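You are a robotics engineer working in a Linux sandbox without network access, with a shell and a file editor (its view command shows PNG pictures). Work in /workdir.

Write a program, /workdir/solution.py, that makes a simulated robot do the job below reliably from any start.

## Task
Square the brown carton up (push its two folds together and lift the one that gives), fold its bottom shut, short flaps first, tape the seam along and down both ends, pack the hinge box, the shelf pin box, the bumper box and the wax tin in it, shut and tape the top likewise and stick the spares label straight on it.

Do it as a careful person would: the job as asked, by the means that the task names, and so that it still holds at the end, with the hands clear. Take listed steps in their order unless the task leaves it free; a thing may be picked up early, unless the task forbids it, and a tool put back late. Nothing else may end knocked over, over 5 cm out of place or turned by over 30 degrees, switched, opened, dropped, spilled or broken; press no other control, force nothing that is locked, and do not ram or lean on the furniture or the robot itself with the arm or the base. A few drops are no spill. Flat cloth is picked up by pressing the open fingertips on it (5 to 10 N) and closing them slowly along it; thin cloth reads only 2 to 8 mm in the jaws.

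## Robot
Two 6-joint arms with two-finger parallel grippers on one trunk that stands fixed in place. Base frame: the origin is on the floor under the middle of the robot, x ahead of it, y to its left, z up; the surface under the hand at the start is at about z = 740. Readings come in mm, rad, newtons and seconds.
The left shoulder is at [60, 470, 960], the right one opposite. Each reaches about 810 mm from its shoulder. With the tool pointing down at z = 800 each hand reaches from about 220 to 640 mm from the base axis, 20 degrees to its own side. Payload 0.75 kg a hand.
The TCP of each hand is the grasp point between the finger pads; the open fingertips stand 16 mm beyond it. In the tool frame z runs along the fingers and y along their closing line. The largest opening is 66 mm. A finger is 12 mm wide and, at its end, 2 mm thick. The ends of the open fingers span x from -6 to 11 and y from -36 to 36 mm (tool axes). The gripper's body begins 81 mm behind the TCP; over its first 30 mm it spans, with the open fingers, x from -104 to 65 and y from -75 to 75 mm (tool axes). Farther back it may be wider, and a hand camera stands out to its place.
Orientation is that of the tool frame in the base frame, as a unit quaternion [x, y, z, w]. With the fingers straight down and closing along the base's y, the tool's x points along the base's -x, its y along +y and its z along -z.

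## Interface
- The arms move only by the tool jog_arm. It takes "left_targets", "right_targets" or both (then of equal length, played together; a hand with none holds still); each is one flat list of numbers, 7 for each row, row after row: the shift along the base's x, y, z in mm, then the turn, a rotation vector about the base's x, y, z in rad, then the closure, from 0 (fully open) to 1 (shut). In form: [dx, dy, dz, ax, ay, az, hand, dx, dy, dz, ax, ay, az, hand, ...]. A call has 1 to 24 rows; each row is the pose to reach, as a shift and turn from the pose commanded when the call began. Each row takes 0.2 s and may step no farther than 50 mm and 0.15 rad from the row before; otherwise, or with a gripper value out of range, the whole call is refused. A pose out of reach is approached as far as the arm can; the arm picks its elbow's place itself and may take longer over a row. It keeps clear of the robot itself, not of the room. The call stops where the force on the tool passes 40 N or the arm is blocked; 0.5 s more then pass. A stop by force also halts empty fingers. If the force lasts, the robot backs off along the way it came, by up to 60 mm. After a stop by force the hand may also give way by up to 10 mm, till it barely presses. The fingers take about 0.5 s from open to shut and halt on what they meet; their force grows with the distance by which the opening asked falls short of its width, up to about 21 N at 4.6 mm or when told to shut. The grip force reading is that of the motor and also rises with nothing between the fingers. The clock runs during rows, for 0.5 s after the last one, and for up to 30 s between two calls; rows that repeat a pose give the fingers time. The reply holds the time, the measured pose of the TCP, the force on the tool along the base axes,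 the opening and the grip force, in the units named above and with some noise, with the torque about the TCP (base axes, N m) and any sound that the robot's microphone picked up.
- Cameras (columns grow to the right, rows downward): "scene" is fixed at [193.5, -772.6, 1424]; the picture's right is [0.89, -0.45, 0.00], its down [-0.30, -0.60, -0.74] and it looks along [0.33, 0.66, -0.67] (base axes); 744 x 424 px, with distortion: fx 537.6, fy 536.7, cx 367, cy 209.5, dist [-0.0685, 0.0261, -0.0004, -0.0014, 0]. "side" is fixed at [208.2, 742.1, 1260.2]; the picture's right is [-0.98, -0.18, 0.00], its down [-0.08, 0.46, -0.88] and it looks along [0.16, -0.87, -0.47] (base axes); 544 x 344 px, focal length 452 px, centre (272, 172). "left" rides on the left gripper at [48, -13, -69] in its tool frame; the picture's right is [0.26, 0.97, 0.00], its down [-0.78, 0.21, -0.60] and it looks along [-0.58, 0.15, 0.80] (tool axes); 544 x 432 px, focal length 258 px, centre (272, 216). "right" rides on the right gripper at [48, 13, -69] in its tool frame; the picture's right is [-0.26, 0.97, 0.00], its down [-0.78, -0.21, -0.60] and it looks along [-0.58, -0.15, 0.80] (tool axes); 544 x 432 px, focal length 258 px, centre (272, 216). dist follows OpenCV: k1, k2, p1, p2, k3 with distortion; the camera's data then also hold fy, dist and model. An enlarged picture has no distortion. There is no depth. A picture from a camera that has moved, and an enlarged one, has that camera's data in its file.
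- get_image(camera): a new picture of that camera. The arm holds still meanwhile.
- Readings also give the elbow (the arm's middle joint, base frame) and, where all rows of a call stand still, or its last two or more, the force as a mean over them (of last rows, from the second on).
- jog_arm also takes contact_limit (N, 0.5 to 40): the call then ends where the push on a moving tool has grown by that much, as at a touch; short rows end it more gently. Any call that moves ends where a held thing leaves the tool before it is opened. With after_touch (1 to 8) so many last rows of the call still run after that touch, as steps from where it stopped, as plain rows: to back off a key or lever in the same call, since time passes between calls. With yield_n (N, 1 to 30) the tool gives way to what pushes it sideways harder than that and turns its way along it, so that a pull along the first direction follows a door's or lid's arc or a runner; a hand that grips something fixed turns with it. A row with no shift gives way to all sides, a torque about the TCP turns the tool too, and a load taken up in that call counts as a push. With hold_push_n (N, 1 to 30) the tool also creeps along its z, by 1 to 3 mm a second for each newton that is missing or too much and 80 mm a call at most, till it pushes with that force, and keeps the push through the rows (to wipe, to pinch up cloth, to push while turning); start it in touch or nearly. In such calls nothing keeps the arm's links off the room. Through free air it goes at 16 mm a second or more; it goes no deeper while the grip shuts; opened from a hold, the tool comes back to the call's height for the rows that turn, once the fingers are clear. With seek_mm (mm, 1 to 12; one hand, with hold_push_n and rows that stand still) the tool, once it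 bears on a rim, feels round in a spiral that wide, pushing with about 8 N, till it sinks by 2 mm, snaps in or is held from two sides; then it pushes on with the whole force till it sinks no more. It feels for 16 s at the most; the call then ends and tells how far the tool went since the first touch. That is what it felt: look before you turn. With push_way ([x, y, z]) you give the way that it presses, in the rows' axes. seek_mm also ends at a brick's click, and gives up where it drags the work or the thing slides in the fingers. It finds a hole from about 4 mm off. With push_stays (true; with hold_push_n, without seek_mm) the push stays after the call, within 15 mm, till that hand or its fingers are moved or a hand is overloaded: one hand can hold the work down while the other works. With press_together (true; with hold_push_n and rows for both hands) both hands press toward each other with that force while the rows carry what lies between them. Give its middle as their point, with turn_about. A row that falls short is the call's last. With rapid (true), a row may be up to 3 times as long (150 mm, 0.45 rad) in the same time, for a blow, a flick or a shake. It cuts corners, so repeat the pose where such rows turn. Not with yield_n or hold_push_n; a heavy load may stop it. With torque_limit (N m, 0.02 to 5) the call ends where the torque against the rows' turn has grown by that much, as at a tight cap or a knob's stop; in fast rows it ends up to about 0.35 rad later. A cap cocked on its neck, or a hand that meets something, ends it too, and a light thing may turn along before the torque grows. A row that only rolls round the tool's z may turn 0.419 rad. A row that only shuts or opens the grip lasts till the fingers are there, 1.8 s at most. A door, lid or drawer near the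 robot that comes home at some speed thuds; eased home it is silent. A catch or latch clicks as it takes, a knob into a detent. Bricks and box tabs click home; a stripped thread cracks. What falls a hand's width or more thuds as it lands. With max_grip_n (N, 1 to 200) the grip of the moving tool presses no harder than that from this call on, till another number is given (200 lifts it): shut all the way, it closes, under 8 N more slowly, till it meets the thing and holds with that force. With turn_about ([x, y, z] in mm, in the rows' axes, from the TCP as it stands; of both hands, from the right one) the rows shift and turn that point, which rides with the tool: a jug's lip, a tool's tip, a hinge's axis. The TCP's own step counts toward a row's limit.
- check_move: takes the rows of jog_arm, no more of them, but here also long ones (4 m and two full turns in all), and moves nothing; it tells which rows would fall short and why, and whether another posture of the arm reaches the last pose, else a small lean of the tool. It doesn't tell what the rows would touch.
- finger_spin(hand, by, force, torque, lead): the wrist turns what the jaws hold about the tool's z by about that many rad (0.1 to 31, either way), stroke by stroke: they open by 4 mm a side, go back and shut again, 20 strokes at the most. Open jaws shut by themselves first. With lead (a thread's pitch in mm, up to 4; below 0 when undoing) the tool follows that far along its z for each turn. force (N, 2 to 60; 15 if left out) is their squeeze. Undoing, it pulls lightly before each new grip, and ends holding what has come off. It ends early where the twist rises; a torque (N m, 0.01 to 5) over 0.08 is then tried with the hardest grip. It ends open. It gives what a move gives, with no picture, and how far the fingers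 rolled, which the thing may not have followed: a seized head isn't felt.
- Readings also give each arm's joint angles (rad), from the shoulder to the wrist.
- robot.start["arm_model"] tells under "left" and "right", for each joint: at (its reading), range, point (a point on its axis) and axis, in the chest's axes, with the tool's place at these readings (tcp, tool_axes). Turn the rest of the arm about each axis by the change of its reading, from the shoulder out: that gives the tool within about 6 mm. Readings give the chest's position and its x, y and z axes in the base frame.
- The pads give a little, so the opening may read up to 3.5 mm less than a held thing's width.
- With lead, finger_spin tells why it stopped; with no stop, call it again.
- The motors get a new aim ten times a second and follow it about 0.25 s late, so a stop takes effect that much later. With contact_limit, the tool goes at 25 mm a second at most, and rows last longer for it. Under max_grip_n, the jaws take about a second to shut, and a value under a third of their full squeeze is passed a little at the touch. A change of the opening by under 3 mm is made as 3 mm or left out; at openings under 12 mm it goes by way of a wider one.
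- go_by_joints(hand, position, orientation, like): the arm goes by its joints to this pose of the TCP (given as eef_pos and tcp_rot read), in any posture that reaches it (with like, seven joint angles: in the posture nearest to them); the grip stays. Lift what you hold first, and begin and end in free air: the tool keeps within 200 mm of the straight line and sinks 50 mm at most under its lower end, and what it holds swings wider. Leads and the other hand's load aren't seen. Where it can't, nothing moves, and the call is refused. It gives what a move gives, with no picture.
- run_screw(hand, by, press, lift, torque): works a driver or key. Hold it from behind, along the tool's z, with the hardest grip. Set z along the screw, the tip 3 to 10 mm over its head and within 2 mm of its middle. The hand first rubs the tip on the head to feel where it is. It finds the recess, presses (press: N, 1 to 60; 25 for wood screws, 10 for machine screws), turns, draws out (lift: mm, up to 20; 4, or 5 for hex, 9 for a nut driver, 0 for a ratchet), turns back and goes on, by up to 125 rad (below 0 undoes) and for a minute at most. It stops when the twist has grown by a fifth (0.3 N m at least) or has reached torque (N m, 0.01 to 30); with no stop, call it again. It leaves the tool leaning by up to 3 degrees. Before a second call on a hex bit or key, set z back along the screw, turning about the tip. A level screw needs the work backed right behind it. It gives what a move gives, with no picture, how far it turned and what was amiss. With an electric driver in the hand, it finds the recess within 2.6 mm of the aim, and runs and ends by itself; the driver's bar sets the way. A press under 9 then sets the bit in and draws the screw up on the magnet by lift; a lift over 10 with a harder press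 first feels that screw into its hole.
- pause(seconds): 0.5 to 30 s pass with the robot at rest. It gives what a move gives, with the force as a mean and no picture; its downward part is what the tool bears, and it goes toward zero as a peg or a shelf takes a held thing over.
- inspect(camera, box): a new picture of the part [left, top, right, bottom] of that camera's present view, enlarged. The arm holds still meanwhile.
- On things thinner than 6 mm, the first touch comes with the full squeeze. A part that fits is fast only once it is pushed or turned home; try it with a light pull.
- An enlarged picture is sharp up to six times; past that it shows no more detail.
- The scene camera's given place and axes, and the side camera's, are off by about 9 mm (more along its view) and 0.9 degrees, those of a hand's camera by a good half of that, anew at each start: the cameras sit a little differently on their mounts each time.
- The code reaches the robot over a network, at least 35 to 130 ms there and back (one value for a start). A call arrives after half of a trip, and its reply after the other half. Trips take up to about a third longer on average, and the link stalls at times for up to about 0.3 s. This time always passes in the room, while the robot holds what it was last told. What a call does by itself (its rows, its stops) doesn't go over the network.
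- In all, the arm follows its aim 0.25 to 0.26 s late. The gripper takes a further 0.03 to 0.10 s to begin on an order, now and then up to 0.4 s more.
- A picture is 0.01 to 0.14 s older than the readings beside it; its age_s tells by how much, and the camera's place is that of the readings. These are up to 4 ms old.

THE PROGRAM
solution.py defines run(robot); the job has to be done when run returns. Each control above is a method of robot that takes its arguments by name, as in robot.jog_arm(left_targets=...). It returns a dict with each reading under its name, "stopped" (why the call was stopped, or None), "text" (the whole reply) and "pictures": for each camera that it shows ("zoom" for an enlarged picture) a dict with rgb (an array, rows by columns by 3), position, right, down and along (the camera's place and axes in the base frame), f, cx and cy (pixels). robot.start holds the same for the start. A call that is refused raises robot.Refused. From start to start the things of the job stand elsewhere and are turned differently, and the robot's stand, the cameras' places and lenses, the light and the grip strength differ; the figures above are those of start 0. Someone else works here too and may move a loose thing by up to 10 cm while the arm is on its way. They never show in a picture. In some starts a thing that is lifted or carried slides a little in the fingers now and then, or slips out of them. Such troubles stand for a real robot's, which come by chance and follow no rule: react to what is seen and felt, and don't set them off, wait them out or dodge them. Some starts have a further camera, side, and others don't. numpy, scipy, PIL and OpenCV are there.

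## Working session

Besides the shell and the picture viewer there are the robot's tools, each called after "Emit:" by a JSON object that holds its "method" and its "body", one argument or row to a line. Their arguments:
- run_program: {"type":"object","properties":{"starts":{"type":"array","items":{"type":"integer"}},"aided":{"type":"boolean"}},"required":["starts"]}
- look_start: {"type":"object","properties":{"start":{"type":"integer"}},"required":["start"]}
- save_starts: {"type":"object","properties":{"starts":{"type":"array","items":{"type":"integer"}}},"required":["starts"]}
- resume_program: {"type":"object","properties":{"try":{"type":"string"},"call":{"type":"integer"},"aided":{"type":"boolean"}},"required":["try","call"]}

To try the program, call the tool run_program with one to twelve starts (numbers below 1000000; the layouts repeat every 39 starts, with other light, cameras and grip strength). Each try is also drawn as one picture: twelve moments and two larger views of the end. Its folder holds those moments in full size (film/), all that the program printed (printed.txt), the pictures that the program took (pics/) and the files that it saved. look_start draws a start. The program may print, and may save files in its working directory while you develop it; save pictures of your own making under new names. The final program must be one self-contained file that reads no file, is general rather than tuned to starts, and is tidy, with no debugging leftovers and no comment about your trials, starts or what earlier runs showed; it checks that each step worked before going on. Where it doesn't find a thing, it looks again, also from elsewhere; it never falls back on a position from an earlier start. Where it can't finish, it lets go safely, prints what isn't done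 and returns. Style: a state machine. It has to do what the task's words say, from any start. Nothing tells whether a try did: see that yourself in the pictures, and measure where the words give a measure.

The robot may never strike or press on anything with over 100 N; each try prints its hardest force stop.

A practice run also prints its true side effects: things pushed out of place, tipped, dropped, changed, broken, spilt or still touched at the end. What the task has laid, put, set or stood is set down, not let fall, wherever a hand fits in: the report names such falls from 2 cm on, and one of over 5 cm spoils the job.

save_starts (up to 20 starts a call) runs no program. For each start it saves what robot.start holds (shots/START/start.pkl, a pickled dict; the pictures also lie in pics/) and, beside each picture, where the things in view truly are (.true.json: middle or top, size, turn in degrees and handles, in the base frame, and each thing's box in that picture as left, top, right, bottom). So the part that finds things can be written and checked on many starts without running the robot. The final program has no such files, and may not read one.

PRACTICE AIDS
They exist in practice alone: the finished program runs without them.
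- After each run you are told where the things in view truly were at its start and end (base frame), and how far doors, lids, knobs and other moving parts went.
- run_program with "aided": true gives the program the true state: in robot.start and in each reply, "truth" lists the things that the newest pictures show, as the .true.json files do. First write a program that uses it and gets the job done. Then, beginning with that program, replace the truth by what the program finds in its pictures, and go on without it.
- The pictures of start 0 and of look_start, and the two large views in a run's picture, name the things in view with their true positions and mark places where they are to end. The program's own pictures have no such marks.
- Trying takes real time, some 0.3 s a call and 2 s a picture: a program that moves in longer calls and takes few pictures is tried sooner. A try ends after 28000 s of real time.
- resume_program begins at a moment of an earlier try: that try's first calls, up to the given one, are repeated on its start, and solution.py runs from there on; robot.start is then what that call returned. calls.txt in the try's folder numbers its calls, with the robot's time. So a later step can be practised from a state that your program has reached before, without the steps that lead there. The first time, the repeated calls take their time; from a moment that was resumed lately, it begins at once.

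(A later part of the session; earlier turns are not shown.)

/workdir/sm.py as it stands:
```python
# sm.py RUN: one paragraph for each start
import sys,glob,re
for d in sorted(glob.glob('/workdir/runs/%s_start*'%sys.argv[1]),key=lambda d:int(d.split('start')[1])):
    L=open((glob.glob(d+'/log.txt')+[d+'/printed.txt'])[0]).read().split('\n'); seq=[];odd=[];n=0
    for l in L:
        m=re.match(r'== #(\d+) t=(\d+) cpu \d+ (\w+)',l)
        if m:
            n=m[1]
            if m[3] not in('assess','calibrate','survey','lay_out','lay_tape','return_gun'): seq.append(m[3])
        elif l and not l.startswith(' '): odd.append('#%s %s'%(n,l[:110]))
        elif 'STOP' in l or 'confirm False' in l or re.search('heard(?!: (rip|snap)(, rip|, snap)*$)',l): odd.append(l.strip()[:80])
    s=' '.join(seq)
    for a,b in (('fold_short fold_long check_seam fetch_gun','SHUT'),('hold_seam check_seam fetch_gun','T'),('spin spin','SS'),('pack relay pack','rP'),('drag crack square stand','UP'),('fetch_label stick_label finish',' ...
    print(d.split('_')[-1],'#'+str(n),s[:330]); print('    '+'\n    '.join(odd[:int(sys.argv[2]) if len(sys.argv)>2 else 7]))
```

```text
truly, at the start (base frame, mm): hinge box middle [352.0, 81.0, 760.0], turned 19.0 degrees; brown carton inside top [458.0, -131.0, 828.0], turned -116.0 degrees; shelf pin box middle [338.0, 219.0, 755.0], turned 167.0 degrees; bumper box middle [474.0, 59.0, 752.0], turned -165.0 degrees; wax tin middle [491.0, 174.0, 757.0], turned 55.0 degrees; spares label middle [642.0, 91.0, 815.0], turned -99.0 degrees; brown carton front bottom flap middle [414.0, -109.0, 742.0], turned to 0.0 degrees (shut 90.0, open 0.0); brown carton left bottom flap middle [433.0, -79.0, 749.0], turned to 0.0 degrees (shut 90.0, open 0.0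); brown carton back bottom flap middle [339.0, -262.0, 752.0], turned to 0.0 degrees (shut 90.0, open 0.0); brown carton right bottom flap middle [328.0, -295.0, 745.0], turned to -0.0 degrees (shut 90.0, open 0.0); brown carton left wall middle [514.0, -119.0, 749.0], turned to 2.0 degrees (shut 90.0, open 0.0); brown carton back wall middle [424.0, -303.0, 752.0], turned to 178.0 degrees (shut 90.0, open 0.0); brown carton right wall middle [408.0, -335.0, 745.0], turned to 2.0 degrees (shut 90.0, open 0.0); brown carton left top flap middle [595.0, -158.0, 749.0], turned to 0.0 degrees (shut 90.0, open 0.0); brown carton front top flap middle [583.0, -191.0, 742.0], turned to 0.0 degrees (shut 90.0, open 0.0); brown carton back top flap middle [508.0, -344.0, 752.0], turned to 0.0 degrees (shut 90.0, open 0.0)
truly, at the end (base frame, mm): brown carton middle [463.0, -158.0, 792.0], turned -89.0 degrees; hinge box middle [359.0, -158.0, 763.0], turned -179.0 degrees; brown carton inside top [376.0, -159.0, 748.0], turned -89.0 degrees; shelf pin box middle [398.0, -158.0, 798.0], turned -179.0 degrees; bumper box middle [398.0, -158.0, 826.0], turned 2.0 degrees; wax tin middle [332.0, -158.0, 800.0], turned -123.0 degrees; spares label middle [333.0, -151.0, 845.0], turned -179.0 degrees; brown carton right top flap middle [379.0, -235.0, 837.0], turned to 92.9 degrees (shut 90.0, open 0.0); brown carton right wall middle [378.0, -278.0, 792.0], turned to 92.0 degrees (shut 90.0, open 0.0); red tape gun middle [497.0, -554.0, 769.0], turned 11.0 degrees; brown carton front top flap middle [420.0, -158.0, 843.0], turned to 90.1 degrees (shut 90.0, open 0.0); brown carton back top flap middle [332.0, -154.0, 843.0], turned to 90.3 degrees (shut 90.0, open 0.0)
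truly, parts that move: brown carton front bottom flap turns from 90 (shut) to 0 (open) degrees: 0 at the start, -1.5 to 90.3 on the way, 90 at the end; brown carton left bottom flap turns from 90 (shut) to 0 (open) degrees: 0 at the start, 0 to 153.1 on the way, 89.7 at the end; brown carton back bottom flap turns from 90 (shut) to 0 (open) degrees: 0 at the start, -1.5 to 90.3 on the way, 90 at the end; brown carton right bottom flap turns from 90 (shut) to 0 (open) degrees: -0 at the start, -0 to 152.9 on the way, 89.7 at the end; brown carton left wall turns from 90 (shut) to 0 (open) degrees: 2 at the start, 2 to 135 on the way, 92 at the end; brown carton back wall turns from 90 (shut) to 0 (open) degrees: 178 at the start, 45 to 178 on the way, 88 at the end; brown carton right wall turns from 90 (shut) to 0 (open) degrees: 2 at the start, 2 to 135 on the way, 92 at the end; brown carton left top flap turns from 90 (shut) to 0 (open) degrees: 0 at the start, -0.4 to 151.3 on the way, 92 at the end

start 88: the program ran to its end; ended at 1370 s after 705 calls; force stops 0; side effects: none; picture: runs/123_start88/film.png
truly, at the start (base frame, mm): brown carton middle [431.0, -185.0, 742.0], turned -89.0 degrees; hinge box middle [499.0, 276.0, 760.0], turned 163.0 degrees; brown carton inside top [386.0, -186.0, 828.0], turned -89.0 degrees; shelf pin box middle [463.0, 3.0, 755.0], turned 120.0 degrees; bumper box middle [390.0, 119.0, 752.0], turned 35.0 degrees; wax tin middle [290.0, 21.0, 757.0], turned -2.0 degrees; spares label middle [597.0, 64.0, 815.0], turned -87.0 degrees; brown carton left bottom flap middle [340.0, -152.0, 749.0], turned to 0.0 degrees (shut 90.0, open 0.0); brown carton front bottom flap middle [337.0, -187.0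, 742.0], turned to 0.0 degrees (shut 90.0, open 0.0); brown carton left wall middle [430.0, -150.0, 749.0], turned to 2.0 degrees (shut 90.0, open 0.0); brown carton back bottom flap middle [340.0, -357.0, 752.0], turned to 0.0 degrees (shut 90.0, open 0.0); label feeder middle [623.0, 66.0, 777.0], turned -87.0 degrees; brown carton left top flap middle [520.0, -149.0, 749.0], turned to 0.0 degrees (shut 90.0, open 0.0); brown carton back wall middle [434.0, -355.0, 752.0], turned to 178.0 degrees (shut 90.0, open 0.0); brown carton front top flap middle [525.0, -184.0, 742.0], turned to 0.0 degrees (shut 90.0, open 0.0); brown carton right bottom flap middle [344.0, -392.0, 745.0], turned to -0.0 degrees (shut 90.0, open 0.0)
truly, at the end (base frame, mm): brown carton middle [438.0, -156.0, 792.0], turned -89.0 degrees; hinge box middle [339.0, -157.0, 763.0], turned 2.0 degrees; brown carton inside top [351.0, -158.0, 748.0], turned -89.0 degrees; shelf pin box middle [378.0, -153.0, 798.0], turned -179.0 degrees; bumper box middle [370.0, -156.0, 826.0], turned -178.0 degrees; wax tin middle [305.0, -155.0, 800.0], turned 118.0 degrees; spares label middle [305.0, -149.0, 845.0], turned -179.0 degrees; brown carton right top flap middle [354.0, -234.0, 837.0], turned to 92.5 degrees (shut 90.0, open 0.0); brown carton right wall middle [353.0, -278.0, 792.0], turned to 91.2 degrees (shut 90.0, open 0.0); red tape gun middle [499.0, -589.0, 769.0], turned -6.0 degrees; brown carton front top flap middle [395.0, -157.0, 843.0], turned to 90.3 degrees (shut 90.0, open 0.0); brown carton back top flap middle [308.0, -154.0, 843.0], turned to 90.3 degrees (shut 90.0, open 0.0); packing tape roll middle [410.0, -743.0, 764.0], turned 90.0 degrees
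truly, parts that move: brown carton left bottom flap turns from 90 (shut) to 0 (open) degrees: 0 at the start, 0 to 152.5 on the way, 89.7 at the end; brown carton front bottom flap turns from 90 (shut) to 0 (open) degrees: 0 at the start, 0 to 90.4 on the way, 90 at the end; brown carton left wall turns from 90 (shut) to 0 (open) degrees: 2 at the start, 2 to 135 on the way, 91.2 at the end; brown carton back bottom flap turns from 90 (shut) to 0 (open) degrees: 0 at the start, -2.4 to 90.4 on the way, 90 at the end; brown carton left top flap turns from 90 (shut) to 0 (open) degrees: 0 at the start, 0 to 150.9 on the way, 91.6 at the end; brown carton back wall turns from 90 (shut) to 0 (open) degrees: 178 at the start, 45 to 178 on the way, 88.8 at the end; brown carton front top flap turns from 90 (shut) to 0 (open) degrees: 0 at the start, -78.9 to 90.4 on the way, 90.3 at the end; brown carton right bottom flap turns from 90 (shut) to 0 (open) degrees: -0 at the start, -0 to 152.5 on the way, 89.7 at the end

start 91: the program ran to its end; ended at 1326 s after 702 calls; force stops 0; side effects: none; picture: runs/123_start91/film.png
truly, at the start (base frame, mm): brown carton middle [390.0, -40.0, 742.0], turned -102.0 degrees; hinge box middle [465.0, 161.0, 760.0], turned -52.0 degrees; brown carton inside top [347.0, -31.0, 828.0], turned -102.0 degrees; shelf pin box middle [318.0, 239.0, 755.0], turned -144.0 degrees; bumper box middle [490.0, 306.0, 752.0], turned 113.0 degrees; wax tin middle [594.0, 19.0, 757.0], turned -2.0 degrees; spares label middle [586.0, 192.0, 815.0], turned -96.0 degrees; label feeder middle [612.0, 190.0, 777.0], turned -96.0 degrees; brown carton left bottom flap middle [310.0, 13.0, 749.0], turned to 0.0 degrees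 (shut 90.0, open 0.0); brown carton front bottom flap middle [298.0, -21.0, 742.0], turned to 0.0 degrees (shut 90.0, open 0.0); brown carton left wall middle [397.0, -6.0, 749.0], turned to 2.0 degrees (shut 90.0, open 0.0); brown carton back bottom flap middle [263.0, -187.0, 752.0], turned to 0.0 degrees (shut 90.0, open 0.0); brown carton back wall middle [355.0, -206.0, 752.0], turned to 178.0 degrees (shut 90.0, open 0.0); brown carton right bottom flap middle [259.0, -222.0, 745.0], turned to -0.0 degrees (shut 90.0, open 0.0); brown carton left top flap middle [485.0, -25.0, 749.0], turned to 0.0 degrees (shut 90.0, open 0.0); brown carton front top flap middle [482.0, -60.0, 742.0], turned to 0.0 degrees (shut 90.0, open 0.0)
truly, at the end (base frame, mm): brown carton middle [449.0, -154.0, 792.0], turned -88.0 degrees; hinge box middle [350.0, -158.0, 763.0], turned 3.0 degrees; brown carton inside top [362.0, -157.0, 748.0], turned -88.0 degrees; shelf pin box middle [386.0, -156.0, 798.0], turned 2.0 degrees; bumper box middle [381.0, -154.0, 826.0], turned -178.0 degrees; wax tin middle [312.0, -157.0, 800.0], turned -180.0 degrees; spares label middle [320.0, -149.0, 845.0], turned -178.0 degrees; brown carton right top flap middle [366.0, -233.0, 837.0], turned to 92.6 degrees (shut 90.0, open 0.0); red tape gun middle [476.0, -419.0, 769.0], turned 15.0 degrees; brown carton right wall middle [366.0, -276.0, 792.0], turned to 91.8 degrees (shut 90.0, open 0.0); packing tape roll middle [410.0, -643.0, 764.0], turned 90.0 degrees; brown carton front top flap middle [405.0, -156.0, 843.0], turned to 90.3 degrees (shut 90.0, open 0.0); brown carton back top flap middle [318.0, -153.0, 843.0], turned to 90.3 degrees (shut 90.0, open 0.0); brown carton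 right bottom flap middle [366.0, -233.0, 745.0], turned to 89.7 degrees (shut 90.0, open 0.0)
truly, parts that move: brown carton left bottom flap turns from 90 (shut) to 0 (open) degrees: 0 at the start, 0 to 150.6 on the way, 89.7 at the end; brown carton front bottom flap turns from 90 (shut) to 0 (open) degrees: 0 at the start, 0 to 90.4 on the way, 90 at the end; brown carton left wall turns from 90 (shut) to 0 (open) degrees: 2 at the start, 2 to 135 on the way, 91.8 at the end; brown carton back bottom flap turns from 90 (shut) to 0 (open) degrees: 0 at the start, -2.2 to 90.3 on the way, 90 at the end; brown carton back wall turns from 90 (shut) to 0 (open) degrees: 178 at the start, 45 to 178 on the way, 88.2 at the end; brown carton right bottom flap turns from 90 (shut) to 0 (open) degrees: -0 at the start, -0 to 152.4 on the way, 89.7 at the end; brown carton left top flap turns from 90 (shut) to 0 (open) degrees: 0 at the start, 0 to 152.6 on the way, 92.8 at the end; brown carton front top flap turns from 90 (shut) to 0 (open) degrees: 0 at the start, -78 to 90.4 on the way, 90.3 at the end

start 97: the program ran to its end; ended at 1392 s after 731 calls; force stops 0; side effects: none; picture: runs/123_start97/film.png
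truly, at the start (base frame, mm): brown carton middle [490.0, -187.0, 742.0], turned -105.0 degrees; hinge box middle [474.0, 45.0, 760.0], turned -76.0 degrees; brown carton inside top [447.0, -175.0, 828.0], turned -105.0 degrees; shelf pin box middle [359.0, 86.0, 755.0], turned 35.0 degrees; bumper box middle [460.0, 224.0, 752.0], turned -77.0 degrees; wax tin middle [359.0, 214.0, 757.0], turned -110.0 degrees; spares label middle [582.0, 127.0, 815.0], turned -107.0 degrees; brown carton left bottom flap middle [412.0, -129.0, 749.0], turned to 0.0 degrees (shut 90.0, open 0.0); brown carton front bottom flap middle [399.0, -162.0, 742.0], turned to 0.0 degrees (shut 90.0, open 0.0); label feeder middle [607.0, 120.0, 777.0], turned -107.0 degrees; brown carton back bottom flap middle [354.0, -326.0, 752.0], turned to 0.0 degrees (shut 90.0, open 0.0); brown carton left wall middle [499.0, -153.0, 749.0], turned to 2.0 degrees (shut 90.0, open 0.0); brown carton right bottom flap middle [349.0, -361.0, 745.0], turned to -0.0 degrees (shut 90.0, open 0.0); brown carton back wall middle [445.0, -351.0, 752.0], turned to 178.0 degrees (shut 90.0, open 0.0)
truly, at the end (base frame, mm): brown carton middle [467.0, -154.0, 792.0], turned -89.0 degrees; hinge box middle [363.0, -154.0, 763.0], turned 1.0 degrees; brown carton inside top [381.0, -156.0, 748.0], turned -89.0 degrees; shelf pin box middle [407.0, -153.0, 798.0], turned 1.0 degrees; bumper box middle [401.0, -154.0, 826.0], turned 1.0 degrees; wax tin middle [333.0, -156.0, 800.0], turned 10.0 degrees; spares label middle [337.0, -148.0, 845.0], turned -180.0 degrees; brown carton right top flap middle [383.0, -233.0, 838.0], turned to 91.5 degrees (shut 90.0, open 0.0); brown carton right wall middle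 [383.0, -276.0, 792.0], turned to 90.6 degrees (shut 90.0, open 0.0); red tape gun middle [549.0, -601.0, 769.0], turned 24.0 degrees; brown carton front top flap middle [424.0, -155.0, 843.0], turned to 90.2 degrees (shut 90.0, open 0.0); brown carton back top flap middle [337.0, -154.0, 843.0], turned to 90.4 degrees (shut 90.0, open 0.0); brown carton right bottom flap middle [383.0, -233.0, 745.0], turned to 89.7 degrees (shut 90.0, open 0.0)
truly, parts that move: brown carton left bottom flap turns from 90 (shut) to 0 (open) degrees: 0 at the start, 0 to 153.5 on the way, 89.7 at the end; brown carton front bottom flap turns from 90 (shut) to 0 (open) degrees: 0 at the start, 0 to 90.4 on the way, 90 at the end; brown carton back bottom flap turns from 90 (shut) to 0 (open) degrees: 0 at the start, -0.1 to 90.4 on the way, 90 at the end; brown carton left wall turns from 90 (shut) to 0 (open) degrees: 2 at the start, 2 to 135 on the way, 90.6 at the end; brown carton right bottom flap turns from 90 (shut) to 0 (open) degrees: -0 at the start, -0 to 151.2 on the way, 89.7 at the end; brown carton back wall turns from 90 (shut) to 0 (open) degrees: 178 at the start, 45 to 178 on the way, 89.4 at the end; brown carton right wall turns from 90 (shut) to 0 (open) degrees: 2 at the start, 2 to 135 on the way, 90.6 at the end; brown carton right top flap turns from 90 (shut) to 0 (open) degrees: -0 at the start, -0 to 150 on the way, 91.5 at the end

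start 99: the program ran to its end; ended at 1384 s after 727 calls; force stops 0; side effects: none; picture: runs/123_start99/film.png
truly, at the start (base frame, mm): brown carton middle [438.0, -166.0, 742.0], turned -85.0 degrees; hinge box middle [307.0, 57.0, 760.0], turned 79.0 degrees; brown carton inside top [394.0, -170.0, 828.0], turned -85.0 degrees; shelf pin box middle [310.0, 194.0, 755.0], turned -76.0 degrees; bumper box middle [407.0, 219.0, 752.0], turned -25.0 degrees; wax tin middle [440.0, 39.0, 757.0], turned -69.0 degrees; spares label middle [602.0, 47.0, 815.0], turned -77.0 degrees; brown carton front bottom flap middle [345.0, -175.0, 742.0], turned to 0.0 degrees (shut 90.0, open 0.0); brown carton left bottom flap middle [346.0, -139.0, 749.0], turned to 0.0 degrees (shut 90.0, open 0.0); brown carton back bottom flap middle [360.0, -344.0, 752.0], turned to 0.0 degrees (shut 90.0, open 0.0); brown carton left wall middle [435.0, -131.0, 749.0], turned to 2.0 degrees (shut 90.0, open 0.0); brown carton back wall middle [453.0, -336.0, 752.0], turned to 178.0 degrees (shut 90.0, open 0.0); brown carton right bottom flap middle [367.0, -378.0, 745.0], turned to -0.0 degrees (shut 90.0, open 0.0); brown carton right wall middle [456.0, -371.0, 745.0], turned to 2.0 degrees (shut 90.0, open 0.0); brown carton left top flap middle [525.0, -124.0, 749.0], turned to 0.0 degrees (shut 90.0, open 0.0); brown carton front top flap middle [532.0, -158.0, 742.0], turned to 0.0 degrees (shut 90.0, open 0.0)
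truly, at the end (base frame, mm): brown carton middle [435.0, -155.0, 792.0], turned -88.0 degrees; hinge box middle [335.0, -157.0, 763.0], turned -177.0 degrees; brown carton inside top [349.0, -158.0, 748.0], turned -88.0 degrees; shelf pin box middle [373.0, -155.0, 798.0], turned 2.0 degrees; bumper box middle [369.0, -155.0, 826.0], turned -177.0 degrees; wax tin middle [299.0, -157.0, 800.0], turned 113.0 degrees; spares label middle [305.0, -132.0, 845.0], turned -179.0 degrees; brown carton right top flap middle [352.0, -233.0, 837.0], turned to 92.7 degrees (shut 90.0, open 0.0); red tape gun middle [473.0, -551.0, 769.0], turned 13.0 degrees; brown carton right wall middle [352.0, -276.0, 792.0], turned to 91.9 degrees (shut 90.0, open 0.0); brown carton front top flap middle [392.0, -156.0, 843.0], turned to 90.3 degrees (shut 90.0, open 0.0); brown carton back top flap middle [305.0, -153.0, 843.0], turned to 90.3 degrees (shut 90.0, open 0.0); brown carton right bottom flap middle [352.0, -233.0, 745.0], turned to 89.7 degrees (shut 90.0, open 0.0); packing tape roll middle [410.0, -743.0, 764.0], turned 90.0 degrees
truly, parts that move: brown carton front bottom flap turns from 90 (shut) to 0 (open) degrees: 0 at the start, 0 to 90.3 on the way, 90 at the end; brown carton left bottom flap turns from 90 (shut) to 0 (open) degrees: 0 at the start, 0 to 152.9 on the way, 89.7 at the end; brown carton back bottom flap turns from 90 (shut) to 0 (open) degrees: 0 at the start, -2.4 to 90.4 on the way, 90 at the end; brown carton left wall turns from 90 (shut) to 0 (open) degrees: 2 at the start, 2 to 135 on the way, 91.9 at the end; brown carton back wall turns from 90 (shut) to 0 (open) degrees: 178 at the start, 45 to 178 on the way, 88.1 at the end; brown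 carton right bottom flap turns from 90 (shut) to 0 (open) degrees: -0 at the start, -0 to 152.2 on the way, 89.7 at the end; brown carton right wall turns from 90 (shut) to 0 (open) degrees: 2 at the start, 2 to 135 on the way, 91.9 at the end; brown carton left top flap turns from 90 (shut) to 0 (open) degrees: 0 at the start, 0 to 151.7 on the way, 92.3 at the end

start 101: the program ran to its end; ended at 1452 s after 734 calls; force stops 0; side effects: none; picture: runs/123_start101/film.png
truly, at the start (base frame, mm): hinge box middle [348.0, 102.0, 760.0], turned -5.0 degrees; brown carton inside top [396.0, -125.0, 828.0], turned -98.0 degrees; shelf pin box middle [300.0, 228.0, 755.0], turned 172.0 degrees; bumper box middle [574.0, 23.0, 752.0], turned -28.0 degrees; wax tin middle [386.0, 292.0, 757.0], turned 111.0 degrees; spares label middle [555.0, 142.0, 815.0], turned -90.0 degrees; brown carton front bottom flap middle [347.0, -118.0, 742.0], turned to 0.0 degrees (shut 90.0, open 0.0); brown carton left bottom flap middle [356.0, -84.0, 749.0], turned to 0.0 degrees (shut 90.0, open 0.0); brown carton left wall middle [445.0, -96.0, 749.0], turned to 2.0 degrees (shut 90.0, open 0.0); brown carton back bottom flap middle [323.0, -286.0, 752.0], turned to 0.0 degrees (shut 90.0, open 0.0); brown carton back wall middle [416.0, -299.0, 752.0], turned to 178.0 degrees (shut 90.0, open 0.0); brown carton front top flap middle [533.0, -144.0, 742.0], turned to 0.0 degrees (shut 90.0, open 0.0); brown carton left top flap middle [534.0, -109.0, 749.0], turned to 0.0 degrees (shut 90.0, open 0.0); brown carton back top flap middle [509.0, -312.0, 752.0], turned to 0.0 degrees (shut 90.0, open 0.0); red tape gun middle [424.0, -529.0, 769.0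], turned 10.0 degrees; leaflet middle [779.0, -208.0, 873.0], turned -90.0 degrees
truly, at the end (base frame, mm): brown carton middle [430.0, -159.0, 792.0], turned -90.0 degrees; hinge box middle [327.0, -160.0, 763.0], turned 180.0 degrees; brown carton inside top [344.0, -158.0, 748.0], turned -90.0 degrees; shelf pin box middle [367.0, -160.0, 798.0], turned -180.0 degrees; bumper box middle [365.0, -159.0, 826.0], turned -180.0 degrees; wax tin middle [294.0, -159.0, 800.0], turned -69.0 degrees; spares label middle [301.0, -151.0, 845.0], turned 180.0 degrees; red tape gun middle [426.0, -527.0, 769.0], turned 11.0 degrees; brown carton right top flap middle [343.0, -237.0, 837.0], turned to 92.6 degrees (shut 90.0, open 0.0); brown carton right wall middle [343.0, -280.0, 792.0], turned to 89.8 degrees (shut 90.0, open 0.0); brown carton front top flap middle [387.0, -158.0, 843.0], turned to 90.4 degrees (shut 90.0, open 0.0); packing tape roll middle [410.0, -693.0, 764.0], turned 90.0 degrees; brown carton back top flap middle [300.0, -158.0, 843.0], turned to 90.4 degrees (shut 90.0, open 0.0)
truly, parts that move: brown carton front bottom flap turns from 90 (shut) to 0 (open) degrees: 0 at the start, -1.5 to 90.4 on the way, 90 at the end; brown carton left bottom flap turns from 90 (shut) to 0 (open) degrees: 0 at the start, 0 to 149 on the way, 89.7 at the end; brown carton left wall turns from 90 (shut) to 0 (open) degrees: 2 at the start, 2 to 135 on the way, 89.8 at the end; brown carton back bottom flap turns from 90 (shut) to 0 (open) degrees: 0 at the start, -1.5 to 90.4 on the way, 90 at the end; brown carton back wall turns from 90 (shut) to 0 (open) degrees: 178 at the start, 45 to 178 on the way, 90.2 at the end; brown carton front top flap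 turns from 90 (shut) to 0 (open) degrees: 0 at the start, -81.4 to 90.4 on the way, 90.4 at the end; brown carton left top flap turns from 90 (shut) to 0 (open) degrees: 0 at the start, 0 to 151.8 on the way, 92.3 at the end; brown carton back top flap turns from 90 (shut) to 0 (open) degrees: 0 at the start, -82.4 to 90.4 on the way, 90.4 at the end
```

```bash
cd /workdir && python3 sm.py 123 9 | cut -c1-220 | head -150; wc -l src/*.py
```

```text
start74 #687 clear clear clear UP SHUT SS T roll stand flare rP rP rP pack SHUT SS shift T L
    #687 The carton is packed, taped and labelled; the label is 0 degrees off the seam.
    #687 END failures {}
start75 #672 clear clear UP SHUT SS T roll stand flare rP rP rP rP SHUT SS shift T L
    #672 The carton is packed, taped and labelled; the label is 0 degrees off the seam.
    #672 END failures {}
start76 #674 clear clear UP SHUT SS shift T roll stand flare rP pack rP rP SHUT SS shift T L
    #674 The carton is packed, taped and labelled; the label is 0 degrees off the seam.
    #674 END failures {}
start77 #685 clear clear UP SHUT SS T roll stand flare rP pack rP rP SHUT SS shift T L
    #685 The carton is packed, taped and labelled; the label is 0 degrees off the seam.
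    #685 END failures {}
start78 #700 clear clear clear UP SHUT SS T roll stand flare rP rP rP rP SHUT SS shift T L
    #700 The carton is packed, taped and labelled; the label is 0 degrees off the seam.
    #700 END failures {}
start80 #735 clear clear clear UP SHUT SS T shift roll stand flare rP rP rP rP SHUT SS shift T L
    #735 The carton is packed, taped and labelled; the label is 0 degrees off the seam.
    #735 END failures {}
start82 #704 clear clear clear UP SHUT SS shift T roll stand flare rP rP rP rP SHUT SS shift T L
    #704 The carton is packed, taped and labelled; the label is 0 degrees off the seam.
    #704 END failures {}
start88 #699 clear clear clear clear UP SHUT SS T roll stand flare rP pack rP rP SHUT SS shift T L
    #699 The carton is packed, taped and labelled; the label is 0 degrees off the seam.
    #699 END failures {}
start91 #696 clear clear UP SHUT SS T roll stand flare rP rP rP rP SHUT SS shift T L
    #696 The carton is packed, taped and labelled; the label is 1 degrees off the seam.
    #696 END failures {}
start97 #725 clear clear clear UP SHUT SS shift T roll stand flare pack relay recover seek rP rP pack rP SHUT SS shift T L
    #359 STOP stopped in row 5 (left hand): the held thing left the tool; the comman
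    #347 relay: stopped in row 5 (left hand): the held thing left the tool; the commanded pose is now the measured one
    #725 The carton is packed, taped and labelled; the label is 0 degrees off the seam.
    #725 END failures {}
start99 #721 clear clear clear UP SHUT SS T roll stand flare pack relay recover rP rP rP rP SHUT SS shift T L
    #341 confirm False hinge [549, 208, 90] err [ 4.4 -1.6] -1
    #336 relay: the hinge box has been moved
    #721 The carton is packed, taped and labelled; the label is 1 degrees off the seam.
    #721 END failures {}
start101 #728 clear clear clear clear UP SHUT SS shift T roll stand flare rP rP rP rP SHUT SS shift T L
    #728 The carton is packed, taped and labelled; the label is 0 degrees off the seam.
    #728 END failures {}
   379 src/a_core.py
   277 src/b_vision.py
   355 src/c_world.py
   132 src/d_worker.py
   316 src/e_prepare.py
   349 src/f_erect.py
   129 src/g_close.py
   156 src/h_tape.py
    99 src/i_pack.py
   124 src/j_label.py
   135 src/z_job.py
  2451 total
```

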